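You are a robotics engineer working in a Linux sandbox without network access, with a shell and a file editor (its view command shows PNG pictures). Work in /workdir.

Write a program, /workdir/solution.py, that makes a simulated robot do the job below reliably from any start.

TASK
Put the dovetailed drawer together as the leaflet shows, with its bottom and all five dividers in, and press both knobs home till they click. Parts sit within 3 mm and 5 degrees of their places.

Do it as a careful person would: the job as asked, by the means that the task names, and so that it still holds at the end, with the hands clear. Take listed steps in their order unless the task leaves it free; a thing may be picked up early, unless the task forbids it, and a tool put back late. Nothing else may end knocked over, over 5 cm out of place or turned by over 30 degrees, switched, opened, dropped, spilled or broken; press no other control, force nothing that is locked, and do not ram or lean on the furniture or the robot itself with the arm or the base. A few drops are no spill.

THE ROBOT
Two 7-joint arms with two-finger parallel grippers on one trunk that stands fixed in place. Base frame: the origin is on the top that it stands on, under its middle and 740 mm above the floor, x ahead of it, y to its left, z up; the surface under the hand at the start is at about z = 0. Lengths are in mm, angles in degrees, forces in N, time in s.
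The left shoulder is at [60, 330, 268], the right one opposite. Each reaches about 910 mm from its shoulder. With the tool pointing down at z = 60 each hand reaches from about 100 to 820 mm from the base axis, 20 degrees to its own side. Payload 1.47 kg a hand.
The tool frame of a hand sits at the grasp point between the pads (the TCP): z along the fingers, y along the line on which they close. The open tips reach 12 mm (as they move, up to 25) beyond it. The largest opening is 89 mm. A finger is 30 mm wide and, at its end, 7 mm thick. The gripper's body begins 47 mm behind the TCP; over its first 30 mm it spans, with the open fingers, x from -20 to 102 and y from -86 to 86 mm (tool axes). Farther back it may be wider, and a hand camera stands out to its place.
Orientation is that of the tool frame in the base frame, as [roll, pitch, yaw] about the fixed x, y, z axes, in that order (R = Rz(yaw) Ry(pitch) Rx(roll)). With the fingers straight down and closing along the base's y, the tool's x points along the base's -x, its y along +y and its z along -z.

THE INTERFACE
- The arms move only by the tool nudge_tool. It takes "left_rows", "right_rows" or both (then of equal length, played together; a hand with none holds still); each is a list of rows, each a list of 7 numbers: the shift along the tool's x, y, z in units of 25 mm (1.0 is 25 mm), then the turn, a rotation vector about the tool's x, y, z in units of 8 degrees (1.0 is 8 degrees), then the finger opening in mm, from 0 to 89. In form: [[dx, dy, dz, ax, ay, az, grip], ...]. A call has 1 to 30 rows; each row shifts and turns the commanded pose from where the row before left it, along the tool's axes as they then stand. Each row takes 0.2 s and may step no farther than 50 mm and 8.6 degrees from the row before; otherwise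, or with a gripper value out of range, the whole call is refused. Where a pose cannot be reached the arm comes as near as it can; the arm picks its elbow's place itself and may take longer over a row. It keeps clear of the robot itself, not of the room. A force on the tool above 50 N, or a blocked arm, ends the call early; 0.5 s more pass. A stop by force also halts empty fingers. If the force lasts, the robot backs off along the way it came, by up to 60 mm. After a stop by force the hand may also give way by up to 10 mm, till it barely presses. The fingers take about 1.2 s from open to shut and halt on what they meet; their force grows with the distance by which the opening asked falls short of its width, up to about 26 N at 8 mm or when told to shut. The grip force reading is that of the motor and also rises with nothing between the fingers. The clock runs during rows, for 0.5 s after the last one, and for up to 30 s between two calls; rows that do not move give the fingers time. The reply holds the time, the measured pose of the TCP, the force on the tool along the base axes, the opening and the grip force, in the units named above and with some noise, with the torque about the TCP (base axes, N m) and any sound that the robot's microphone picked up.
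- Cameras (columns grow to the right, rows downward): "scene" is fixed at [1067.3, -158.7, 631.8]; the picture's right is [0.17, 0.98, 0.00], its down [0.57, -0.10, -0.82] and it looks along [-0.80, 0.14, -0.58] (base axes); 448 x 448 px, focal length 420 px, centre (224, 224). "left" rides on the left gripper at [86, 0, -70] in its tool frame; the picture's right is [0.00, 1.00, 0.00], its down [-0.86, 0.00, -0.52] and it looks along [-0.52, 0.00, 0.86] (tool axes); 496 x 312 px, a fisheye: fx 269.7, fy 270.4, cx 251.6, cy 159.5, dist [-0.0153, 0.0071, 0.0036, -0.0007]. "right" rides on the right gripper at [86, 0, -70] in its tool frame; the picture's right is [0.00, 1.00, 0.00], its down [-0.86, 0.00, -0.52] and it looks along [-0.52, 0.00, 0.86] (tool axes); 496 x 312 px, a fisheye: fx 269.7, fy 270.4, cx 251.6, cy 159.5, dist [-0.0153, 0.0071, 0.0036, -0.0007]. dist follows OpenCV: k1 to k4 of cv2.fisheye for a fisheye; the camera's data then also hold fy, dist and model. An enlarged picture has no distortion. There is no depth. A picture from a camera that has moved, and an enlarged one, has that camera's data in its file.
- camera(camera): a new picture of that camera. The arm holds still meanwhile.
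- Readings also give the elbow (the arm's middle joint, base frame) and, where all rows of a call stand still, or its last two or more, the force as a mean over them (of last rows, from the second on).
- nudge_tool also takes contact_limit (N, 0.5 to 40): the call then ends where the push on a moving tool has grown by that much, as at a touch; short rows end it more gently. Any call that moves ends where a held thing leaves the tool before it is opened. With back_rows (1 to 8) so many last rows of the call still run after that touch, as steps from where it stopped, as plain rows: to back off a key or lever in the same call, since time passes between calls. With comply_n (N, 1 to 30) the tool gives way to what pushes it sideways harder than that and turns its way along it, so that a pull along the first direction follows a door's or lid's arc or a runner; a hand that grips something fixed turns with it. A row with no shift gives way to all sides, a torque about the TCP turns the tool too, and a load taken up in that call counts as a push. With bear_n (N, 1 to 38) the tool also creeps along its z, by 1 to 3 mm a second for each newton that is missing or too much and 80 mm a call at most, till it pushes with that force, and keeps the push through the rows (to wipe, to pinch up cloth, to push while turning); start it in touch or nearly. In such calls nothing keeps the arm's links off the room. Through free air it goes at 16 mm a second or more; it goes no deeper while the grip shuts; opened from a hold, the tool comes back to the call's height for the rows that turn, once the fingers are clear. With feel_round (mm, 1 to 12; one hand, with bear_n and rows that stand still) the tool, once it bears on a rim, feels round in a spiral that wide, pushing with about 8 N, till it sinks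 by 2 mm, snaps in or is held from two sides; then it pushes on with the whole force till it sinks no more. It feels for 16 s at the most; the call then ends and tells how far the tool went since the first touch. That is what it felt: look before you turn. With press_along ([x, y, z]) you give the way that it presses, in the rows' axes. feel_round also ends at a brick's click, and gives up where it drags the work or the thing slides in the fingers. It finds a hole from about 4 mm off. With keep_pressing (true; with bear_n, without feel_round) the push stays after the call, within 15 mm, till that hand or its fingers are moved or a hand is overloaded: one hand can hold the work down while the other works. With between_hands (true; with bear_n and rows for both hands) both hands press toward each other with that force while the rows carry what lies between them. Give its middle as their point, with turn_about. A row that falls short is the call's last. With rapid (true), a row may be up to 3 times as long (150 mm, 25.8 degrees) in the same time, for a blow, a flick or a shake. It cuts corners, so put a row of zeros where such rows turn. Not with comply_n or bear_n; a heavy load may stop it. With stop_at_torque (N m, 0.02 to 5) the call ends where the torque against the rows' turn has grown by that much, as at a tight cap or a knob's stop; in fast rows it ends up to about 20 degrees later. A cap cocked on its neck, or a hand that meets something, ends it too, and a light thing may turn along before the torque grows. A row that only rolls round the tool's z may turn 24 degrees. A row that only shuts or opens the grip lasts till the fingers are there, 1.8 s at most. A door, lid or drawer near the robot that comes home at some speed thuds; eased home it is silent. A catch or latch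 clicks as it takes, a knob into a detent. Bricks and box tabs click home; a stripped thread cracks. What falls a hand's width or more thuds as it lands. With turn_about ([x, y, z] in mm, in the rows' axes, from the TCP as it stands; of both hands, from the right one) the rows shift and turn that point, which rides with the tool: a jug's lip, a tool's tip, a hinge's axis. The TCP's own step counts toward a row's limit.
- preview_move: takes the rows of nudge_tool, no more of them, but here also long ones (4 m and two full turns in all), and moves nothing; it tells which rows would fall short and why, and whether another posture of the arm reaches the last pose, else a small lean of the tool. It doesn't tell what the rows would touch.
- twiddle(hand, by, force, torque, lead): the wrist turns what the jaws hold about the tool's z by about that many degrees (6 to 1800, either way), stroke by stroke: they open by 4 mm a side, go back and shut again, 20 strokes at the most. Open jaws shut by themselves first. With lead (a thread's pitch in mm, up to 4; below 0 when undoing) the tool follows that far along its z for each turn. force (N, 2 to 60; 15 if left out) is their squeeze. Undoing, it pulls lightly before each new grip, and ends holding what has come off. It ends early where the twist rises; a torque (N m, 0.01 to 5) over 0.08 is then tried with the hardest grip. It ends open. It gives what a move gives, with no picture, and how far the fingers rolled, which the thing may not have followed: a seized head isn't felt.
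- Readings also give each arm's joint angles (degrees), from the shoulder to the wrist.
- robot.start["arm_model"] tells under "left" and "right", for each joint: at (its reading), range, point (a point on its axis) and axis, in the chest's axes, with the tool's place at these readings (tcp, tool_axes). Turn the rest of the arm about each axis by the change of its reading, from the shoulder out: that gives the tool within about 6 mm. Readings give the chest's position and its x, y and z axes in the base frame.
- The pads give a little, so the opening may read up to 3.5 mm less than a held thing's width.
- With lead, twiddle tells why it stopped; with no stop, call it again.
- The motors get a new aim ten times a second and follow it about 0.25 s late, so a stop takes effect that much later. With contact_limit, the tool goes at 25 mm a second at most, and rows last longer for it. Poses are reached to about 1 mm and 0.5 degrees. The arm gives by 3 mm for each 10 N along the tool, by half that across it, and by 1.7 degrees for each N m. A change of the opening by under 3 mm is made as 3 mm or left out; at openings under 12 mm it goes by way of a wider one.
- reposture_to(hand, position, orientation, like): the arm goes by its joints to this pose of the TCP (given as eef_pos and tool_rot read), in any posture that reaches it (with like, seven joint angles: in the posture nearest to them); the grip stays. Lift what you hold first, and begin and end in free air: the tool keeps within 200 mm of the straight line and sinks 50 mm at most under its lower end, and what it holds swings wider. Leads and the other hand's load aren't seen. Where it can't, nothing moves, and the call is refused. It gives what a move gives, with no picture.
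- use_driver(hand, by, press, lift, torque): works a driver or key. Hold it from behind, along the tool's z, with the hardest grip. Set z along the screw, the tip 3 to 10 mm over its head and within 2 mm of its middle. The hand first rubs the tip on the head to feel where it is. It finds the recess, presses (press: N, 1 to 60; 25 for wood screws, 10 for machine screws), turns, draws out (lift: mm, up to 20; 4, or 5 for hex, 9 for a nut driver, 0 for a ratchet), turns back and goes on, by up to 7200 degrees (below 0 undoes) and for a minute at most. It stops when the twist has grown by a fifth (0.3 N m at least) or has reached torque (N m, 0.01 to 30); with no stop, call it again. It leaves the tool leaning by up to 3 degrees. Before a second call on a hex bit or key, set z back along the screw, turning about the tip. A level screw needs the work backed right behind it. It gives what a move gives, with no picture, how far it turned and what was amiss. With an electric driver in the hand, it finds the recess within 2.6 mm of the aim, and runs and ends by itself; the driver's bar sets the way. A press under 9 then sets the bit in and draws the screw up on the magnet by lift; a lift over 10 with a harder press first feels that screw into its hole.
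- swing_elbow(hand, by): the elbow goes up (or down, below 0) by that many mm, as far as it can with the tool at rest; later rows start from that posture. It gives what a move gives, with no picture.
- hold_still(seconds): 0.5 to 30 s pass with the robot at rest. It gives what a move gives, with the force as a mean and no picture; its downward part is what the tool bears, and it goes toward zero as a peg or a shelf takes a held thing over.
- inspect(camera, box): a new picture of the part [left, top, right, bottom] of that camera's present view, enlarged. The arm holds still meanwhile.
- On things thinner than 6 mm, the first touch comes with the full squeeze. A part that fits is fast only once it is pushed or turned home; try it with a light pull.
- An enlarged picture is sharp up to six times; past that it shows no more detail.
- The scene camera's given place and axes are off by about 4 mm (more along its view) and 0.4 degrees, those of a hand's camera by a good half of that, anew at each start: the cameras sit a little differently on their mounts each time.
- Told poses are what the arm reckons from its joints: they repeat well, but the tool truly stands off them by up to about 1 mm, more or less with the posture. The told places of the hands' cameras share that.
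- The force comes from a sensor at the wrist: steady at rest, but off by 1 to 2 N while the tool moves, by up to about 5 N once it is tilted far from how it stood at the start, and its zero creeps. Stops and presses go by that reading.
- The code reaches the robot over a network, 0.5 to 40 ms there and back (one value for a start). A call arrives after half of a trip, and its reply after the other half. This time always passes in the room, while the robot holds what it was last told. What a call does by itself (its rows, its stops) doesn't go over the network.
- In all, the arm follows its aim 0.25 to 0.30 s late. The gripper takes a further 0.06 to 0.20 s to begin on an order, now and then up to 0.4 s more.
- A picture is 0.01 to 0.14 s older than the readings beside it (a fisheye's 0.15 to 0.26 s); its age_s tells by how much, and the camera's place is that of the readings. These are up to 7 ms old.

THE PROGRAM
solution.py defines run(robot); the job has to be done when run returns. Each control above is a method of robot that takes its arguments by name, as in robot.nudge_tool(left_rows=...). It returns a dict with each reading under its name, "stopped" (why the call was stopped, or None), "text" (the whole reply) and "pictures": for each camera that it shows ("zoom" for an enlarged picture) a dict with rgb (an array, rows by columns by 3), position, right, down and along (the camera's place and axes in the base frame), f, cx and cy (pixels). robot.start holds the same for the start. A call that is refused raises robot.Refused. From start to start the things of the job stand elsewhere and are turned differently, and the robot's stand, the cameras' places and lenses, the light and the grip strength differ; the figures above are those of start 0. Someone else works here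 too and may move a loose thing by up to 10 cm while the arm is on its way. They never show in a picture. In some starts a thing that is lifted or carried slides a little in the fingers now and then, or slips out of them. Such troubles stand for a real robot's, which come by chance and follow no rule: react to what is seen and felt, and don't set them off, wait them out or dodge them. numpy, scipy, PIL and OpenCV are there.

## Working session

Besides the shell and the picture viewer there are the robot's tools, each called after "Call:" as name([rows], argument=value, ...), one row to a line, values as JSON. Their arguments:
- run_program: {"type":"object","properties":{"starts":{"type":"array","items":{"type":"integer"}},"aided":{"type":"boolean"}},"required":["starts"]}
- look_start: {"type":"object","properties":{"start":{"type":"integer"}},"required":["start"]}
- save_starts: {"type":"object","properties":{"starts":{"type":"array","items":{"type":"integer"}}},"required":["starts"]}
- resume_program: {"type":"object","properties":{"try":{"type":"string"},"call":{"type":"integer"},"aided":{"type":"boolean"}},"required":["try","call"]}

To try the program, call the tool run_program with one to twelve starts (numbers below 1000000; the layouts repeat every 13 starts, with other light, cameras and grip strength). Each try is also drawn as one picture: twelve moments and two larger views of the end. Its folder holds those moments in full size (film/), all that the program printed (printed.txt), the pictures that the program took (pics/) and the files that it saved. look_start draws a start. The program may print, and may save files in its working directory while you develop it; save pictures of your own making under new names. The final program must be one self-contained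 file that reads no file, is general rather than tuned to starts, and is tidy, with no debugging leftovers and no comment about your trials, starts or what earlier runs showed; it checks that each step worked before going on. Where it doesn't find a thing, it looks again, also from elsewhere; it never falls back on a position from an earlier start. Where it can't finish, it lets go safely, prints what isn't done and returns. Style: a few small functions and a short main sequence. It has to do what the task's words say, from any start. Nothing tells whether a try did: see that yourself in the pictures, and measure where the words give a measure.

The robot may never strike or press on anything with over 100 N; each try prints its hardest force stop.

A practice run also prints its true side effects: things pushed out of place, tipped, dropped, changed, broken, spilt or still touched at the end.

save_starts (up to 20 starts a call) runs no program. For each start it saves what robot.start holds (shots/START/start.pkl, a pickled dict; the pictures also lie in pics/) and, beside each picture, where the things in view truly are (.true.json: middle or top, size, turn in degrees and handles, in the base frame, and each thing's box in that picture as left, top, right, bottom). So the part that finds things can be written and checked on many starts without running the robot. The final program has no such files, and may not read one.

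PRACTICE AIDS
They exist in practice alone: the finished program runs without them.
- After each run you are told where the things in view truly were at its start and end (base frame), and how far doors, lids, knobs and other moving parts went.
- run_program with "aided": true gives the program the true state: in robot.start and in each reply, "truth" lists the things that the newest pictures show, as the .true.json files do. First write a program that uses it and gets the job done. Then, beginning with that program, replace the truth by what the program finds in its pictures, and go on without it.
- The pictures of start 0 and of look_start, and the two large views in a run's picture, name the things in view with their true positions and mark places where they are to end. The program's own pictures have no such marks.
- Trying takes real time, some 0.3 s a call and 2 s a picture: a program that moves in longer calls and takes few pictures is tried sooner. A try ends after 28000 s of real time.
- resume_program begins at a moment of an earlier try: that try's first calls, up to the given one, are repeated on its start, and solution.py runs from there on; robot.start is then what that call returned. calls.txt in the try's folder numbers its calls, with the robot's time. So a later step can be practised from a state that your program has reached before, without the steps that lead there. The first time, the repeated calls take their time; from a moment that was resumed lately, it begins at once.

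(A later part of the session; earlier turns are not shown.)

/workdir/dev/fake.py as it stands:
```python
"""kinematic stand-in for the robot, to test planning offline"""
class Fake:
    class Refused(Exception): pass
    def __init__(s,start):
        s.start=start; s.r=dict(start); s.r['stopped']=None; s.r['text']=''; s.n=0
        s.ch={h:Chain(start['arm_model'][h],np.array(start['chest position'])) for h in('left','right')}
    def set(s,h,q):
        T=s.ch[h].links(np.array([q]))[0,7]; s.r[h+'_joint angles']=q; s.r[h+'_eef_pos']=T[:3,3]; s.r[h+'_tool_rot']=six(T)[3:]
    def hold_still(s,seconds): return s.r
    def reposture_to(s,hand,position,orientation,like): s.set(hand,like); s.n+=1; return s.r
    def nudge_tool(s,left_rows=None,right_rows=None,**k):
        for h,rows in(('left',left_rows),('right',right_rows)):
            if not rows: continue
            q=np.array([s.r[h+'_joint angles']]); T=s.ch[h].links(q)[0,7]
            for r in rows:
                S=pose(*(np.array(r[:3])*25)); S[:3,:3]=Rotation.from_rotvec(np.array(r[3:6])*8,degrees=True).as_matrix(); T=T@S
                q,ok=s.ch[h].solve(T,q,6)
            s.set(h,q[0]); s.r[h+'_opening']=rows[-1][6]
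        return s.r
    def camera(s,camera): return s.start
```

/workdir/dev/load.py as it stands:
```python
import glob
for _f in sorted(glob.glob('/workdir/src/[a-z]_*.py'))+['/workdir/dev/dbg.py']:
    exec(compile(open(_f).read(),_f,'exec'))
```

View /workdir/runs/040_start107/film.png

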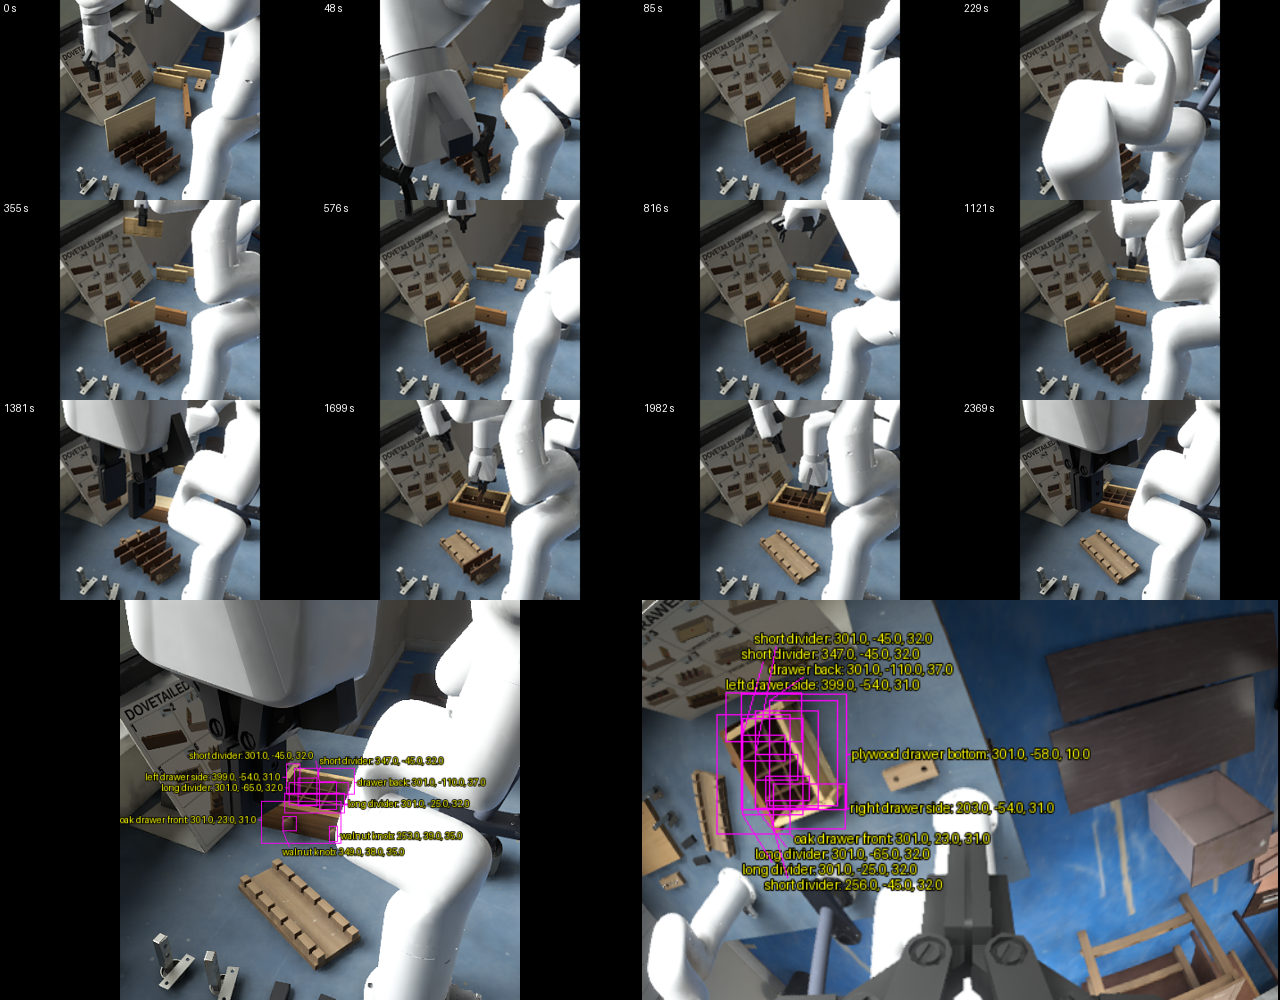

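```bash
cd /workdir; cp -r src /tmp/src_v9; python3 dev/fl.py 040_start107 170 640 m | cut -c1-250
```

```text
172 F3/3v fro .99
172 >> drop_in left side
172 >> pick left left side
173 nudge l n1 pos [318.4 330.1 505.3] rot [180 -3.1 0] F [-0.3 0.1 0] o 31.8 
174 repos r n0 pos [428.9 -209.1 361.3] rot [178.8 -0.8 80] F [0.7 0.1 -0.1] o 29.7 
175 repos r n0 pos [302.2 -418.9 504.6] rot [180 -3 -20.3] F [-0.3 -0.3 -0.4] o 29.7 
176 repos l n0 pos [458.3 81.9 399.6] rot [-178.3 -0.1 -91.9] F [0.1 -0.3 -0.2] o 31.8 
177 repos l n0 pos [331.3 -223.4 195.5] rot [180 0.2 176.6] F [-0.3 0.4 0.4] o 31.8 
181 F4/3v ls .90
182 nudge l n4 pos [331 -221.4 101.7] rot [-180 0.3 176.7] F [0 -0.2 0.3] o 31.8 
186 F5/3v ls .89
187 nudge l n1 pos [329.9 -221 95.3] rot [179.9 0.2 176.7] F [-0.2 -0.6 0] o 31.8 
188 nudge l n11 lim5 pos [330.1 -221.4 65.7] rot [-180 0.2 176.7] F [-0.3 0.2 0.3] o 31.8 
189 nudge l n1 pos [330.2 -221.4 65.9] rot [-180 0.2 176.7] F [-0.4 0.1 0] o 31.8 
190 nudge l n1 pos [330.2 -221.4 65.8] rot [-180 0.2 176.7] F [-0.5 0 0.4] o 14.0 
191 nudge l n5 pos [329.8 -221.2 91.1] rot [-180 0.2 176.7] F [-0.3 0.2 -0.7] o 14.0 
192 nudge l n4 pos [329.3 -220.5 195.5] rot [179.9 0.1 176.7] F [-0.5 0.5 -0.5] o 14.0 
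193 repos l n0 pos [409.4 -140.8 295] rot [178.6 0.5 -103.4] F [-0.7 0.2 -0.9] o 14.0 
194 repos l n0 pos [358.1 -140.5 368.2] rot [178.9 1.8 -56] F [-0.6 0 -0.7] o 14.0 
195 repos l n0 pos [409.2 -115.3 345.4] rot [-179.5 -4 14.5] F [-0.4 0.2 -0.6] o 14.0 
196 repos l n0 pos [398.2 -44.9 195.4] rot [179.9 0.2 89.9] F [-0.5 0.1 -0.6] o 14.0 
198 F6/1v fro .97 ls .82
199 nudge l n11 lim7 pos [397.6 -43.6 142.4] rot [180 0.1 90.2] F [-0.3 0.3 -0.4] o 14.0 
200 nudge r n1 pos [303.1 -418.6 505.5] rot [179.9 -2.9 -20.1] F [-0.5 -0.3 -0.2] o 0.0 
201 repos r n0 pos [348 -309.3 434.8] rot [-170.9 -1.5 -52.3] F [0.1 -0.5 -1] o 0.0 
202 repos r n0 pos [344.4 -208.3 356.6] rot [-167.9 10.7 -87.7] F [0.1 -0.5 -1.6] o 0.0 
203 repos r n0 pos [311.5 -145.3 272.2] rot [179.8 21.9 -130.3] F [0.6 -0.7 -2.1] o 0.0 
211 F7/6v fro .98 ls .83
212 nudge l n1 pos [398 -43.4 131.5] rot [180 0.1 89.7] F [-0.2 0 -0.5] o 14.0 
220 F8/6v fro .97 ls .85
221 nudge l n1 pos [397.8 -43.5 131.3] rot [179.5 0 89.7] F [-0.5 -0.2 -0.3] o 14.0 
222 nudge l n1 pos [397.4 -43.1 131] rot [179.5 -0.1 89.7] F [-0.3 0 -0.1] o 14.0 
223 nudge l n30 lim5 pos [397.5 -43 94.3] rot [179.5 -0.1 89.7] F [-0.5 -0.1 -0.4] o 14.0 
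224 nudge l n30 lim5 pos [397.9 -43.5 65.8] rot [179.5 0.1 89.7] F [-0.6 -0.1 0.6] o 14.0 @ 26 (left hand): TOUCH
232 F9/6v fro .97 ls .88
232 LEFT left side [0.4 0.5] 0.9
233 nudge l n1 pos [397.9 -43.5 65.9] rot [179.5 0 89.7] F [-0.7 0 0.4] o 26.2 
234 nudge l n6 pos [397.4 -43.1 126.5] rot [179.5 0.1 89.7] F [-0.7 -0.1 0.2] o 26.2 
242 F12/6v fro .98 ls .84
242 PROUD left side [0.7 2.2] 1.1
243 nudge l n6 pos [398 -84.1 98] rot [-180 0.5 89.7] F [-0.4 0.2 0.2] o 0.0 
244 nudge l n14 lim12 pos [398.9 -84.3 86.6] rot [-180 0.3 89.8] F [-3.3 3.5 9.8] o 0.0 
245 nudge l n3 pos [396.7 -43 125.7] rot [179.5 0 89.6] F [-0.6 0 0.4] o 0.0 
253 F15/6v fro .73 ls .41
253 Setback: the left side is not in its seat @253
253 >> stand_clear
254 nudge l n7 pos [396.1 -43.4 225.9] rot [179.5 0 89.6] F [-0.3 0 0.2] o 0.0 
255 repos r n0 pos [344.4 -209.4 357.3] rot [-167.7 11.3 -87.7] F [0.5 -0.3 -1.6] o 0.0 
256 repos r n0 pos [347.6 -310.1 435.6] rot [-170.6 -1.7 -52.3] F [0.1 -0.4 -0.7] o 0.0 
257 repos r n0 pos [302.4 -418.5 505.8] rot [180 -3 -19.8] F [0.1 0.3 -0.4] o 0.0 
258 repos l n0 pos [435.6 163.3 388.9] rot [178.8 -0.7 45] F [-0.4 -0.2 0.2] o 0.0 
259 repos l n0 pos [317.6 330.2 504.6] rot [179.9 -3.2 0.1] F [-0.5 0.2 -0.1] o 0.0 
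259 >> take_stock
260 nudge r n2 pos [302.7 -418.4 505.3] rot [-180 -2.9 -19.9] F [0 0.3 -0.1] o 88.5 
263 nudge l n2 pos [318.1 329.9 504.8] rot [179.9 -3.2 0.1] F [-0.5 0.2 0] o 88.9 
266 repos l n0 pos [322.3 340.6 425] rot [-172 -12.8 38] F [-0.1 -0.2 0.4] o 88.9 
267 repos l n0 pos [319.3 364.7 344.8] rot [-179.8 -31.2 74.4] F [0.1 -0.2 0] o 88.9 
270 repos l n0 pos [410.7 358.7 338] rot [179.3 -23.2 38.1] F [-0.4 -0.1 0] o 88.9 
271 repos l n0 pos [493.7 395.6 345.6] rot [-180 -31 8.2] F [-0.4 -0.1 0.1] o 88.9 
274 repos l n0 pos [494.1 211.8 345] rot [-179.8 -31.4 -15.4] F [-0.2 -0.2 0.1] o 88.9 
277 repos l n0 pos [385.8 160.9 334] rot [179.4 -22.7 5.9] F [-0.3 0 0.4] o 88.9 
278 repos l n0 pos [299.7 179.8 345.4] rot [179.8 -31.3 34.1] F [-0.2 -0.2 0.1] o 88.9 
281 repos l n0 pos [307.4 98.6 337.3] rot [179.6 -24.2 -10.4] F [-0.1 0.2 0.1] o 88.9 
282 repos l n0 pos [307.4 28.4 344.4] rot [-179.6 -31.1 -50.9] F [-0.3 0.3 0.3] o 88.9 
285 repos l n0 pos [276.5 83 330.2] rot [173.3 -12.3 6.2] F [-0.5 -0.1 0.4] o 88.9 
286 repos l n0 pos [219.9 132.6 328.4] rot [-175.5 -11.4 61.8] F [-0.3 0 0.4] o 88.9 
287 repos l n0 pos [146.8 167.3 345.4] rot [180 -31.2 118.2] F [-0.4 -0.1 0.2] o 88.9 
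290 repos l n0 pos [218.6 306.1 345.4] rot [-179.9 -31.4 171.5] F [-0.4 0.1 0] o 88.9 
291 repos l n0 pos [156.2 425.9 345.1] rot [-179.8 -31.2 -135.1] F [-0.2 -0.2 0.4] o 88.9 
294 repos l n0 pos [156.4 573.5 344.8] rot [179.9 -31.2 135.7] F [-0.9 0.3 -0.1] o 88.9 
297 repos l n0 pos [270.2 478.6 422] rot [-169.8 -11.2 70] F [-0.9 0.4 0.2] o 88.9 
298 repos l n0 pos [318.5 329.2 505.1] rot [-179.8 -3.2 -0.1] F [-0.5 0.2 0.3] o 88.9 
299 repos r n0 pos [316.3 -386.2 425.6] rot [171.8 -12.7 -48.1] F [-0.6 -0.1 1.2] o 88.5 
300 repos r n0 pos [319.7 -363.8 345.8] rot [-179.8 -31.3 -74.7] F [0 0.1 2.5] o 88.5 
303 repos r n0 pos [320.5 -321.6 325.4] rot [173.8 -9.8 -20] F [-0.4 -0.4 0.4] o 88.5 
304 repos r n0 pos [322.1 -276 326.5] rot [-172.9 -10 32.6] F [0.1 -0.4 -1.7] o 88.5 
305 repos r n0 pos [327.3 -237.5 345.5] rot [179.9 -31 85.7] F [1.1 -0.3 -2.9] o 88.5 
308 repos r n0 pos [400.8 -218.5 351.4] rot [-179 -17.2 116.4] F [0 0.2 -1.4] o 88.5 
309 repos r n0 pos [128.3 -153.9 272.5] rot [-165.3 -32.4 -152.4] F [-0.7 1.3 3.4] o 88.5 
310 repos r n0 pos [147.5 -166.6 345.8] rot [179.8 -31.2 -118.1] F [-0.6 0.9 2.9] o 88.5 
313 repos r n0 pos [167.2 -194.5 379.8] rot [-146.6 -18.2 -179.3] F [-0.5 1.2 3.9] o 88.5 
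314 repos r n0 pos [179.6 -207.5 403.4] rot [-132.2 12.6 138.5] F [-0.4 1.8 4.9] o 88.5 
315 repos r n0 pos [168.1 -238.2 393.5] rot [-152.6 39.4 77.3] F [0.1 1.7 4.1] o 88.5 
316 repos r n0 pos [155.4 -249.3 378.2] rot [163.7 42.4 -6.3] F [0.2 1.7 2.9] o 88.5 
317 repos r n0 pos [258.7 -345.9 401] rot [147.1 3.1 -116.8] F [0.4 0.8 -0.8] o 88.5 
318 repos r n0 pos [156.4 -426.2 345.1] rot [179.8 -31 134.8] F [0.8 0.7 -1.2] o 88.5 
321 repos r n0 pos [227.2 -423.2 282.7] rot [170.3 -36.6 -140.2] F [-0.3 1.4 2.8] o 88.5 
322 repos r n0 pos [306.9 -344.2 231.7] rot [139.5 -32.9 -41.5] F [-0.4 1.5 5.3] o 88.5 
323 repos r n0 pos [493.1 -394.5 346] rot [180 -31.1 -8.6] F [0 -0.4 -0.6] o 88.5 
326 repos r n0 pos [306.3 -28.9 345.4] rot [179.5 -31.2 50.9] F [0.8 -0.5 -2.8] o 88.5 
329 repos r n0 pos [302.3 -419.5 505] rot [-179.7 -3.3 -20] F [-0.8 -0.4 -0.1] o 88.5 
330 nudge r n1 pos [303 -418.3 504.9] rot [-179.9 -3 -20] F [-0.4 -0.1 -0.2] o 0.0 
331 repos r n0 pos [407.2 -299.1 419.8] rot [178.5 -0.7 -44.3] F [-0.7 -0.2 0] o 0.0 
332 repos r n0 pos [411.6 -122.5 314.9] rot [176.6 -3.5 -67.6] F [-0.5 -0.2 0.4] o 0.0 
333 repos r n0 pos [300.2 32.4 200.1] rot [180 -8.1 -90.3] F [-0.7 0.2 0.6] o 0.0 
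337 LOCATE drawer [301.3 23.7] 0.85 ['d 0.85 183', 'd 0.85 183', 'd 0.71 99', 'd 0.85 182']
338 repos r n0 pos [412.2 -123.2 315.8] rot [177 -4.8 -67.8] F [-0.5 0.1 0.5] o 0.0 
339 repos r n0 pos [406.8 -298.5 421.2] rot [178.4 -1.7 -44.4] F [-0.6 0 -0.1] o 0.0 
340 repos r n0 pos [302.6 -419.1 505] rot [-179.8 -2.8 -20.2] F [-0.4 -0.3 -0.1] o 0.0 
341 nudge l n1 pos [318.6 329.8 505] rot [-179.9 -3.1 0.1] F [-0.3 0.1 0.2] o 0.0 
342 repos l n0 pos [276.8 223.7 258.5] rot [-179.8 -8.2 -32.4] F [-0.4 0.1 0.5] o 0.0 
346 LOCATE rack [265.7 230.5] 0.84 ['r 0.84 399', 'r 0.83 397', 'r 0.83 395', 'r 0.83 395']
347 nudge l n1 pos [277 223.8 258.7] rot [-179.8 -8.3 -32.3] F [-0.3 -0.1 0.5] o 0.0 
348 repos l n0 pos [366.2 -37.3 335.4] rot [-179.6 -8.2 -61.8] F [-0.1 -0.6 0.3] o 0.0 
349 repos l n0 pos [249.2 -345.4 194.8] rot [179.8 -8.4 -90.9] F [-0.6 0 0.1] o 0.0 
353 LOCATE back [247.3 -353.5] 0.73 ['b 0.73 141', 'b 0.72 138', 'b 0.71 133', 'b 0.73 139', 'b 0.34 -56', 'b 0.72 136', 'b 0.38 -37', 'b 0.35 -51', 'b 0.
354 nudge l n1 pos [247.9 -345.7 193.8] rot [179.9 -8.4 -90.9] F [0.1 0.1 0] o 0.0 
355 repos l n0 pos [331.7 -268.2 200.9] rot [-180 -8.5 -85.3] F [-0.3 -0.3 0.3] o 0.0 
359 LOCATE right side [331.3 -276] 0.92 ['r 0.92 149', 'r 0.92 149', 'l 0.56 56', 'l 0.59 68', 'r 0.91 147']
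360 repos l n0 pos [317.8 329.7 505.1] rot [179.7 -3.3 0.1] F [-0.2 -0.6 0.3] o 0.0 
361 nudge r n1 pos [303.2 -418.8 505] rot [-179.9 -2.8 -20.2] F [-0.5 -0.1 -0.4] o 0.0 
362 repos r n0 pos [413.4 -328.5 421.5] rot [-178.7 -1.3 47.5] F [-0.7 0.1 -0.6] o 0.0 
363 repos r n0 pos [452.4 -186.7 316.3] rot [-177 -3.8 114.4] F [-1.1 -0.4 -0.6] o 0.0 
364 repos r n0 pos [406.6 -43.8 199.7] rot [179.9 -8.1 -179.8] F [-0.6 0.3 -0.1] o 0.0 
368 LOCATE left side [398.3 -44.5] 0.9 ['l 0.90 194', 'l 0.89 192', 'l 0.66 63', 'l 0.89 192']
369 nudge r n1 pos [406.5 -44.2 200.1] rot [179.9 -8.1 180] F [-0.6 0 0.2] o 0.0 
370 repos r n0 pos [449.5 -25.7 363.5] rot [167.3 0.8 161.5] F [-0.3 -0.3 -1.5] o 0.0 
371 repos r n0 pos [511.6 -354 299.4] rot [164.8 -11.5 81.5] F [0 -0.5 -1.5] o 0.0 
372 repos r n0 pos [459.7 -402.4 182.2] rot [179.8 -8 16.9] F [-0.3 -0.4 -0.7] o 0.0 
375 LOCATE knob [467.7 -400.3] 0.91 ['k 0.91 109', 'k 0.91 109', 'k 0.91 109', 'k 0.92 110', 'k 0.92 110']
376 nudge r n1 pos [459.8 -402.3 182.3] rot [179.8 -8 17] F [-0.3 -0.1 -0.7] o 0.0 
377 repos r n0 pos [351.7 -353 256.5] rot [178.2 -21.3 83.7] F [0.1 -0.3 -2.7] o 0.0 
378 repos r n0 pos [180 -181 155.7] rot [-179.9 -37.9 164.3] F [0 0.9 0.5] o 0.0 
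381 LOCATE knob [92.7 -156.5] 0.93 ['k 0.93 110', 'k 0.93 110', 'k 0.93 110', 'k 0.94 112']
381 >> drop_in left side
381 >> pick left left side
382 nudge l n1 pos [317.7 329.9 504.9] rot [179.8 -3.1 0] F [-0.2 -0.1 0.1] o 31.8 
383 repos r n0 pos [290.5 -234.1 261.8] rot [-162.4 -18 103.2] F [-0.5 0.8 -0.6] o 0.0 
384 repos r n0 pos [334 -328.6 383.3] rot [-168.5 -0.9 44.5] F [-0.4 0.1 -0.7] o 0.0 
385 repos r n0 pos [303.1 -418.8 505.7] rot [-180 -3.2 -19.9] F [-0.5 -0.2 -0.6] o 0.0 
386 repos l n0 pos [442.2 159.2 375.1] rot [178.6 -0.6 44.8] F [-0.6 0.1 0.1] o 31.8 
387 repos l n0 pos [398.7 -44.7 195.1] rot [-180 0.2 90] F [-0.4 -0.1 0.3] o 31.8 
391 F16/3v ls .85
392 nudge l n4 pos [398.6 -42.7 101.3] rot [-180 0.2 89.9] F [-0.6 -0.2 0.6] o 31.8 
396 F17/3v ls .94
397 nudge l n1 pos [398.3 -42.4 95.4] rot [-180 0.2 90] F [-0.3 -0.2 0.1] o 31.8 
398 nudge l n11 lim5 pos [398.7 -42.5 65.6] rot [-180 0.2 89.9] F [-0.7 -0.1 0.1] o 31.8 
399 nudge l n1 pos [398.7 -42.5 65.7] rot [-180 0.2 89.9] F [-0.7 -0.3 0] o 31.8 
400 nudge l n1 pos [398.7 -42.6 65.7] rot [-180 0.2 89.9] F [-0.8 -0.2 0.2] o 14.0 
401 nudge l n5 pos [398.6 -42.6 90.8] rot [-180 0.2 89.9] F [-0.4 0 -0.7] o 14.0 
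402 nudge l n4 pos [397.3 -42.3 195.1] rot [-179.9 0.1 89.9] F [-0.5 -0.2 -0.4] o 14.0 
403 repos l n0 pos [398 -46.2 195.2] rot [-180 0.2 89.9] F [-0.8 0.1 -0.2] o 14.0 
405 F18/1v fro .99 ls .81
406 nudge l n11 lim7 pos [398.3 -41.9 143.4] rot [-180 0.2 89.9] F [-0.5 0.1 -0.1] o 14.0 
407 nudge r n1 pos [303.1 -418.5 505.3] rot [180 -3.1 -19.7] F [-0.3 0.1 -0.2] o 0.0 
408 repos r n0 pos [352.3 -324.3 433.8] rot [-171 -2.9 -54.4] F [-0.3 -0.4 -1] o 0.0 
409 repos r n0 pos [351.9 -223.9 354.7] rot [-167.4 9.9 -89.6] F [0 -0.5 -1.5] o 0.0 
410 repos r n0 pos [312.2 -144.8 273] rot [179.9 21.9 -130.1] F [0.3 -0.6 -2.2] o 0.0 
418 F19/6v fro .98 ls .84
419 nudge l n1 pos [397.2 -42.3 132.5] rot [179.5 0.1 89.9] F [-0.6 0.2 -0.3] o 14.0 
420 nudge l n1 pos [398 -41.6 132] rot [179.5 0.1 90] F [-0.4 -0.2 -0.3] o 14.0 
428 F20/6v fro .94 ls .87
429 nudge l n1 pos [397.6 -41.5 131.7] rot [179.5 0.1 89.9] F [-0.4 -0.1 -0.3] o 14.0 
430 nudge l n30 lim5 pos [398 -41.4 96.1] rot [179.5 0.1 89.9] F [-0.6 0.2 -0.3] o 14.0 
431 nudge l n30 lim5 pos [398.4 -41.9 65.8] rot [179.5 0.2 90] F [-0.7 0.2 1] o 14.0 @ 29 (left hand): TOUCH
439 F21/6v fro .97 ls .88
439 LEFT left side [0.3 1] 1.0
440 nudge l n1 pos [398.4 -41.9 65.8] rot [179.5 0.2 90] F [-0.7 0 0.7] o 25.9 
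441 nudge l n7 pos [397.7 -42 126.2] rot [179.5 0.2 89.9] F [-0.8 -0.3 0.5] o 25.9 
449 F24/6v fro .95 ls .36
449 Setback: the left side is not in its seat @449
449 >> stand_clear
450 nudge l n7 pos [397 -41.5 226.1] rot [179.5 0.2 90] F [-0.7 0.2 0.3] o 25.9 
451 repos r n0 pos [351.4 -222.9 355] rot [-167.7 10.1 -89.6] F [-0.1 -0.3 -1.5] o 0.0 
452 repos r n0 pos [351.2 -323.5 433.7] rot [-171.1 -2.4 -54.2] F [-0.4 -0.4 -0.7] o 0.0 
453 repos r n0 pos [302.6 -419 505.2] rot [-179.8 -3.1 -20.1] F [-0.6 -0.2 -0.2] o 0.0 
454 repos l n0 pos [490 253 412.2] rot [-179.7 1.3 91.4] F [-0.6 0.1 0.6] o 25.9 
455 repos l n0 pos [367.9 500.4 482.8] rot [177.2 -2.7 76.8] F [-0.5 0.1 0.5] o 25.9 
456 repos l n0 pos [148.2 572.1 504.8] rot [180 -3.1 70.1] F [-0.5 -0.2 0.8] o 25.9 
456 >> take_stock
457 nudge r n2 pos [303.1 -418.6 505.2] rot [-179.8 -3 -20.2] F [-0.5 -0.2 -0.1] o 88.9 
460 nudge l n2 pos [148.6 572.1 504.5] rot [-179.9 -3.1 70.1] F [-0.4 -0.3 0.8] o 88.5 
463 repos l n0 pos [159.3 573 424.6] rot [-171.7 -13 103.3] F [-0.5 -0.1 0.4] o 88.5 
464 repos l n0 pos [156 573.7 344.8] rot [-179.8 -31.5 135.5] F [-0.5 0 0.7] o 88.5 
467 repos l n0 pos [156.8 425.2 345.2] rot [-180 -31.1 -134.9] F [-0.8 0.2 1.1] o 88.5 
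470 repos l n0 pos [218.6 305.7 345.8] rot [179.6 -31.5 171.9] F [-0.6 0 0.3] o 88.5 
471 repos l n0 pos [146.9 166.8 345.5] rot [179.7 -31.3 118.2] F [-0.5 0.1 0.5] o 88.5 
474 repos l n0 pos [299.4 180.2 344.9] rot [-179.9 -31.1 34.2] F [-0.7 -0.1 0.3] o 88.5 
477 repos l n0 pos [380.3 156.4 328.6] rot [-179.8 -20.9 5.7] F [-0.6 0 0.8] o 88.5 
478 repos l n0 pos [495.1 211.5 344.6] rot [-179.9 -31.1 -15.4] F [-1 0 0.6] o 88.5 
481 repos l n0 pos [493.4 395.6 344.6] rot [180 -31.4 8.4] F [-0.3 0 0.6] o 88.5 
484 repos l n0 pos [411.9 362.2 339.8] rot [178.6 -23.8 38.3] F [-0.3 -0.4 0.7] o 88.5 
485 repos l n0 pos [319.2 364.2 344.8] rot [179.9 -31.2 74.6] F [-0.5 -0.1 0.5] o 88.5 
488 repos l n0 pos [361 197.7 335.9] rot [179.7 -24.1 9] F [-0.8 -0.1 0.5] o 88.5 
489 repos l n0 pos [306.9 28.9 344.5] rot [-179.9 -31.2 -50.9] F [-0.7 0.2 0.8] o 88.5 
492 repos l n0 pos [399.3 395.8 425.1] rot [-179.4 -17.1 10.4] F [-0.4 -0.4 0.6] o 88.5 
493 repos l n0 pos [148 572.5 505.1] rot [179.8 -2.9 70] F [-0.5 0.1 0.5] o 88.5 
494 repos r n0 pos [317.4 -386.1 425.4] rot [171.9 -12.5 -48.1] F [-0.9 -0.1 1.3] o 88.9 
495 repos r n0 pos [319.8 -363.5 345.7] rot [179.9 -31.1 -74.5] F [-0.7 0.4 3] o 88.9 
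498 repos r n0 pos [320.8 -321 326.1] rot [173.6 -9.4 -19.9] F [-0.8 -0.2 0.8] o 88.9 
499 repos r n0 pos [323.2 -276.2 326.5] rot [-173.1 -10 32.5] F [-0.5 -0.2 -1.2] o 88.9 
500 repos r n0 pos [327.7 -237.4 346.1] rot [180 -31.3 85.8] F [0.4 -0.3 -2.9] o 88.9 
503 repos r n0 pos [441.2 -182.4 391.9] rot [-177 -19.9 95.2] F [-0.2 -0.1 -1.6] o 88.9 
504 repos r n0 pos [259.9 -121 368] rot [-175.2 -20.6 167.4] F [-0.6 0.5 0.6] o 88.9 
505 repos r n0 pos [147 -166.9 345.2] rot [-179.8 -31.1 -118.2] F [-0.9 1.1 3.4] o 88.9 
508 repos r n0 pos [166.6 -194 379.8] rot [-146.4 -18.1 -179.2] F [-0.7 1.1 3.8] o 88.9 
509 repos r n0 pos [179.2 -207.9 403.3] rot [-132.3 12.7 138.4] F [-0.8 1.9 4.7] o 88.9 
510 repos r n0 pos [167.9 -238.6 393.6] rot [-153.2 39.5 76.9] F [-0.4 2 4.5] o 88.9 
511 repos r n0 pos [155.7 -249.6 379.1] rot [163.4 42.5 -6.7] F [-0.3 1.8 3.3] o 88.9 
512 repos r n0 pos [259.2 -345.3 400.5] rot [147.2 2.7 -116.7] F [-0.3 0.5 -0.4] o 88.9 
513 repos r n0 pos [156.4 -426.3 345.5] rot [179.8 -31.3 135.1] F [0 0.4 -1] o 88.9 
516 repos r n0 pos [227.1 -423 283.3] rot [169.9 -37 -140.1] F [-0.7 1.3 2.7] o 88.9 
517 repos r n0 pos [306.8 -344 231.6] rot [139.5 -32.7 -41.2] F [-0.7 1.4 5.2] o 88.9 
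518 repos r n0 pos [492.8 -394.6 345.3] rot [-179.9 -31.1 -8.7] F [0.3 -0.7 -0.3] o 88.9 
521 repos r n0 pos [306.5 -29.1 345.1] rot [179.7 -31.2 50.7] F [0.8 -0.5 -2.7] o 88.9 
524 repos r n0 pos [302.9 -419.3 504.9] rot [-179.7 -3.2 -20.3] F [-0.8 -0.2 -0.2] o 88.9 
525 nudge r n1 pos [303.3 -418.3 504.6] rot [-179.9 -3.1 -20.2] F [-0.7 -0.2 -0.2] o 0.0 
526 repos r n0 pos [407.8 -299.1 420.1] rot [178.8 -0.9 -44.2] F [-0.6 -0.3 0] o 0.0 
527 repos r n0 pos [412.4 -122.4 316.3] rot [177.1 -3.6 -67.5] F [-1.2 -0.2 0.8] o 0.0 
528 repos r n0 pos [300.7 32.4 200.6] rot [-179.9 -8.4 -90.1] F [-0.8 -0.4 0.6] o 0.0 
532 LOCATE drawer [301.4 24] 0.84 ['d 0.84 176', 'd 0.84 176', 'd 0.73 105', 'd 0.84 175']
533 repos r n0 pos [412.8 -123.4 315.6] rot [176.9 -5.8 -67.8] F [-0.9 -0.4 0.7] o 0.0 
534 repos r n0 pos [407.1 -297 420.4] rot [177.1 -2.7 -44.5] F [-0.3 0.1 0.6] o 0.0 
535 repos r n0 pos [303 -418.9 504.9] rot [-179.8 -3.2 -20.1] F [-0.8 -0.6 0.1] o 0.0 
536 nudge l n1 pos [148.4 572.3 504.9] rot [179.9 -2.9 69.8] F [-0.2 -0.1 0.7] o 0.0 
537 repos l n0 pos [303.4 416.6 392.9] rot [179.1 -5.7 17.1] F [-0.7 0 0.7] o 0.0 
538 repos l n0 pos [276.9 224 258.8] rot [-180 -8.3 -32.6] F [-0.9 -0.6 0.4] o 0.0 
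542 LOCATE rack [265.8 230.4] 0.83 ['r 0.83 398', 'r 0.83 390', 'r 0.83 393', 'r 0.83 393']
543 nudge l n1 pos [277.1 224.1 259] rot [179.9 -8.3 -32.5] F [-0.7 -0.2 0.4] o 0.0 
544 repos l n0 pos [365.9 -36.8 339] rot [177.9 -9.1 -62.7] F [-0.9 0.1 0.4] o 0.0 
545 repos l n0 pos [248 -345.7 193.3] rot [179.9 -8.3 -90.9] F [-0.9 -0.7 0.8] o 0.0 
549 LOCATE back [247.6 -353.5] 0.74 ['b 0.74 146', 'b 0.72 135', 'b 0.70 126', 'b 0.73 140', 'b 0.31 -72', 'b 0.72 137', 'b 0.37 -39', 'b 0.34 -56', 'b 0.
550 nudge l n1 pos [248.5 -345.4 193.7] rot [179.9 -8.3 -90.9] F [-0.6 -0.4 0.5] o 0.0 
551 repos l n0 pos [330.9 -268.9 200] rot [-179.8 -8.2 -85.3] F [-0.7 -0.4 0.9] o 0.0 
555 LOCATE right side [331.3 -275.9] 0.91 ['r 0.91 147', 'r 0.91 146', 'l 0.56 56', 'l 0.55 49', 'r 0.90 145']
556 repos l n0 pos [397.2 182.9 591.8] rot [-165.8 -18.9 -41] F [-0.4 -0.2 1] o 0.0 
557 repos l n0 pos [349.3 454.3 546.1] rot [-173.6 -11.8 15.3] F [-1.1 -0.9 1.1] o 0.0 
558 repos l n0 pos [148.5 572.4 505.1] rot [180 -3 70] F [-0.5 -0.5 0.7] o 0.0 
559 nudge r n1 pos [303.2 -418.9 505.5] rot [-179.9 -3.2 -20.1] F [-0.7 -0.4 0.1] o 0.0 
560 repos r n0 pos [413.4 -327.9 422.8] rot [-178.8 -1.2 47.6] F [-1 -0.1 -0.1] o 0.0 
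561 repos r n0 pos [453 -186.3 317.9] rot [-177.2 -3.8 113.9] F [-1.1 -0.3 -0.2] o 0.0 
562 repos r n0 pos [406.8 -44 201] rot [-180 -8.5 179.8] F [-1.1 -0.2 0.4] o 0.0 
566 LOCATE left side [398.5 -44.1] 0.9 ['l 0.90 195', 'l 0.90 194', 'l 0.63 54', 'l 0.90 193']
567 nudge r n1 pos [407 -44.1 201.1] rot [179.9 -8 179.8] F [-0.9 0 0.5] o 0.0 
568 repos r n0 pos [460.9 -80.5 457.9] rot [154.8 5.1 130.2] F [0.1 -0.9 -1.5] o 0.0 
569 repos r n0 pos [363 -131.4 696.5] rot [124.7 -16.4 94.1] F [1.8 -0.6 -1.3] o 0.0 
570 repos r n0 pos [460.1 -403.3 182.5] rot [-179.8 -8.1 16.4] F [-0.5 -0.7 -0.4] o 0.0 
573 LOCATE knob [467.7 -400.3] 0.92 ['k 0.92 111', 'k 0.92 111', 'k 0.91 109', 'k 0.92 111', 'k 0.92 111']
574 nudge r n1 pos [460.4 -403.1 182.7] rot [-179.9 -8.1 16.5] F [-0.5 -0.8 -0.2] o 0.0 
575 repos r n0 pos [351.5 -353.7 257.7] rot [178 -21.4 82.7] F [-0.2 -0.6 -2] o 0.0 
576 repos r n0 pos [180.5 -181.7 155.5] rot [179.8 -38 163.6] F [-0.1 0.6 1.1] o 0.0 
579 LOCATE knob [92.8 -156.3] 0.93 ['k 0.93 110', 'k 0.92 109', 'k 0.92 109', 'k 0.93 110']
579 >> drop_in left side
579 >> pick left left side
580 nudge l n1 pos [148.5 572.4 505.1] rot [180 -3 70] F [-0.2 -0.9 0.6] o 31.8 
581 repos r n0 pos [289.6 -234.5 261.6] rot [-162.3 -18.6 102.6] F [-0.5 0.5 0] o 0.0 
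582 repos r n0 pos [333.7 -328.7 382.3] rot [-168.6 -1.2 44.5] F [-0.6 -0.1 -0.5] o 0.0 
583 repos r n0 pos [303.3 -418.3 505.9] rot [-179.8 -2.9 -20] F [-0.8 -0.5 0.1] o 0.0 
584 repos l n0 pos [379.2 387.7 326.8] rot [-164.2 4 63.1] F [-0.9 -0.1 0.8] o 31.8 
585 repos l n0 pos [461.6 88 330.5] rot [-179.4 0.6 87.2] F [-0.5 -0.2 0.5] o 31.8 
586 repos l n0 pos [399 -43.1 195.8] rot [-179.9 0 89.7] F [-0.1 -0.3 0.6] o 31.8 
590 F25/3v ls .88
591 nudge l n4 pos [398.4 -42.5 101.8] rot [-179.9 0 89.7] F [-0.3 -0.4 0.9] o 31.8 
595 F26/3v ls .92
596 nudge l n1 pos [398.7 -41.9 96.3] rot [-179.8 0 89.7] F [-0.5 -0.3 0.6] o 31.8 
597 nudge l n10 lim5 pos [398.5 -41.7 65.9] rot [-179.8 0 89.7] F [-0.8 -0.7 0.5] o 31.8 
598 nudge l n1 pos [398.5 -41.8 66.3] rot [-179.9 0 89.7] F [-0.7 -0.7 0.8] o 31.8 
599 nudge l n1 pos [398.5 -41.8 66.3] rot [-179.9 0 89.7] F [-0.9 -0.7 0.8] o 14.0 
600 nudge l n5 pos [398.8 -41.8 91] rot [-179.9 0 89.7] F [-0.5 -0.3 -0.3] o 14.0 
601 nudge l n4 pos [398.8 -41.5 195.7] rot [-179.8 0 89.7] F [-0.8 -0.9 -0.3] o 14.0 
602 repos l n0 pos [398.5 -44.2 195.6] rot [-179.9 0 89.7] F [-0.4 -0.6 -0.3] o 14.0 
604 F27/1v fro .95 ls .90
605 nudge l n11 lim7 pos [399.2 -41.3 144.1] rot [-179.8 0 90.2] F [-0.3 -0.4 0] o 14.0 
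606 nudge r n1 pos [303.3 -418.4 504.9] rot [-179.8 -2.8 -19.9] F [-0.6 -0.6 0.2] o 0.0 
607 repos r n0 pos [352.9 -324.4 433.8] rot [-171 -2.5 -54.2] F [-0.7 -1 -0.2] o 0.0 
608 repos r n0 pos [353 -223.7 354.8] rot [-167.5 9.9 -90] F [-0.2 -1.1 -0.7] o 0.0 
609 repos r n0 pos [313 -144.8 272.1] rot [179.9 21.7 -130] F [0 -0.8 -1.9] o 0.0 
617 F28/6v fro .96 ls .86
618 nudge l n1 pos [399.1 -40.7 132.5] rot [179.6 -0.2 90.2] F [-0.9 -0.6 -0.1] o 14.0 
619 nudge l n1 pos [399.2 -40.7 132.8] rot [179.6 -0.1 90.2] F [-1 -0.5 0] o 14.0 
620 nudge l n1 pos [398.8 -41.9 131.6] rot [179.6 -0.1 90.2] F [-0.8 -0.4 0.2] o 14.0 
621 nudge l n1 pos [398.5 -40.6 132.5] rot [179.6 -0.1 90.2] F [-0.6 -0.8 0.1] o 14.0 
629 F29/6v fro .95 ls .87
630 nudge l n1 pos [399.6 -40.5 132.9] rot [179.6 -0.1 90.2] F [-0.8 -0.3 0.2] o 14.0 
631 nudge l n1 pos [398.3 -40.9 132.7] rot [179.6 -0.1 90.2] F [-0.7 -0.2 -0.1] o 14.0 
632 nudge l n30 lim5 pos [398.7 -41.2 95.9] rot [179.7 -0.2 90.2] F [-0.6 0 -0.2] o 14.0 
633 nudge l n30 lim5 pos [398.9 -41.1 66.4] rot [179.6 0 90.2] F [-0.7 -0.2 1] o 14.0 @ 29 (left hand): TOUCH
```

```bash
cd /workdir; grep -A2 -E "FIT#(10|11|12|13|14|15|22|23|24) " runs/040_start107/log.txt | grep -v "^--" | cut -c1-220; cat dev/rf.py | head -30; python3 dev/rf.py 040_start107 22
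```

```text
242 412s FIT#10 6 views; drawer: moved [-0.1  0.5  0.2 -0.   0.   0. ]; witness: moved [-2.4  1.5 -3.5 -0.  -0.1 -0.2]; left side: moved [ 0.2  0.2  0.1  0.  -0.1  0. ];
242 412s        front 0.95 
242 412s        left side 0.46 
242 412s FIT#11 6 views; drawer: moved [-4.5  0.5  0.8 -0.  -0.  -0. ]; witness: moved [ 1.6  0.4 -1.4  0.1  0.1 -0.2]; left side: moved [ 2.1  0.5  1.9  0.  -0.2  0.1];
242 412s        front 0.80 
242 412s        left side 0.16 
242 412s FIT#12 6 views; drawer: moved [ 4.5  0.  -0.  -0.  -0.   0. ]; witness: moved [ 0.3  1.4  1.   0.  -0.3 -0.2]; left side: moved [-1.2 -0.3 -1.3  0.  -0.4 -0.1];
242 412s        front 0.98 
242 412s        left side 0.84 
253 423s FIT#13 6 views; drawer: moved [-0.7 -0.2  0.4  0.  -0.  -0.1]; witness: moved [-1.   0.7 -1.  -0.  -0.   0.1]; left side: moved [ 0.2 -0.1 -1.8 -0.  -0.  -0.4];
253 423s        front 0.93 
253 423s        left side 0.35 
253 423s FIT#14 6 views; drawer: moved [-0.7 -0.2  0.6  0.  -0.  -0.1]; witness: moved [ 1.4  1.   2.   0.2  0.  -0. ]; left side: moved [-0.   2.8  2.9  0.  -0.3  1.2];
253 423s        front 0.93 
253 423s        left side 0.25 
253 423s FIT#15 6 views; drawer: moved [ 3.  -0.   0.1 -0.   0.  -0. ]; witness: moved [-0.2  0.8 -0.  -0.1 -0.4 -0.1]; left side: moved [-0.4 -0.1 -2.7  0.   0.7 -0.4];
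253 423s        front 0.73 
253 423s        left side 0.41 
449 756s FIT#22 6 views; drawer: moved [-0.1  0.3  0.7  0.  -0.   0. ]; witness: moved [-1.5  2.4 -1.5  0.1 -0.  -0.2]; left side: moved [ 0.2 -0.   0.3  0.   0.  -0.2];
449 756s        front 0.94 
449 756s        left side 0.49 
449 756s FIT#23 6 views; drawer: moved [-0.1  0.3  0.7  0.  -0.   0. ]; witness: moved [ 1.   0.9  0.3  0.1 -0.  -0.1]; left side: moved [ 3.5  1.2  2.6  0.  -0.8  0.7];
449 756s        front 0.95 
449 756s        left side 0.26 
449 756s FIT#24 6 views; drawer: moved [ 0.1 -0.1  0.3  0.  -0.  -0.1]; witness: moved [ 0.9  0.7  0.8  0.1 -0.   0. ]; left side: moved [ 0.4 -0.6 -0.2  0.  -0.7 -0.8];
449 756s        front 0.95 
449 756s        left side 0.36 
"""replay of logged fits: Replay(run).at(i) -> views,bodies,free,search"""
import os; os.environ['OPENBLAS_NUM_THREADS']='1'
exec(open('/workdir/dev/load.py').read()); exec(open('/workdir/dev/fake.py').read())
class Replay:
    def __init__(s,d):
        s.d=glob.glob(f'/workdir/runs/{d}')[0]; s.cell=Cell(Fake(pickle.load(open(s.d+'/start.pkl','rb')))); s.kit=Kit(); s.cell.parts=s.kit.parts
        s.B=s.kit.parts+[s.kit.drawer]+[x for a in s.cell.arms for x in(a.hand,a.camera,a.witness)]; s.F=pickle.load(open(s.d+'/fits.pkl','rb'))
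        calls=[l.split() for l in open(s.d+'/calls.txt')]; shots=[int(c[0]) for c in calls if c[3] in('camera','inspect')]
        fs=sorted((f for f in glob.glob(s.d+'/pics/*.png') if '/000_' not in f),key=lambda f:int(os.path.basename(f).split('_')[0]))
        if 'runs/018' in s.d:
            ref=[int(l.split()[0]) for l in open(s.d+'/log.txt') if 'REFUSED' in l]
            for r in ref: shots=[n+(n>=r) for n in shots]
        shots=shots[-len(fs):]; s.files={f"{n:03d}_{os.path.basename(f)[:-4].split('_')[1]}":f for n,f in zip(shots,fs)}
    def set(s,snap):
        for b,(T,p,pv,bx) in zip(s.B,snap): b.local,b.parent,b.pivot,b.boxes=T,None if p is None else s.B[p],pv,bx
    def pic(s,p): return dict(p,rgb=np.array(Image.open(s.files[p['file']]).convert('RGB')))
    def at(s,i,when='after'):
        f=s.F[i]; s.set(f[when])
        return [View(s.pic(p),s.B[c],{s.B[h]:T for h,T in H.items()}) for p,c,H in f['views']],s.cell.bodies,{s.B[k]:u for k,u in f['free'].items()},f['search']
if __name__=='__main__':
    os.path.exists('pics/m.png') and os.remove('pics/m.png')
    R=Replay(sys.argv[1]); ims=[]
    for i in map(int,sys.argv[2:]):
        V,B,free,_=R.at(i); sh=[b for b in B if len(b.points) and any(b.rides(f) for f in free)]
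        ims+=[overlay(v,B,sh,1) for v in V]
    tile(ims,min(3,len(ims)))
```

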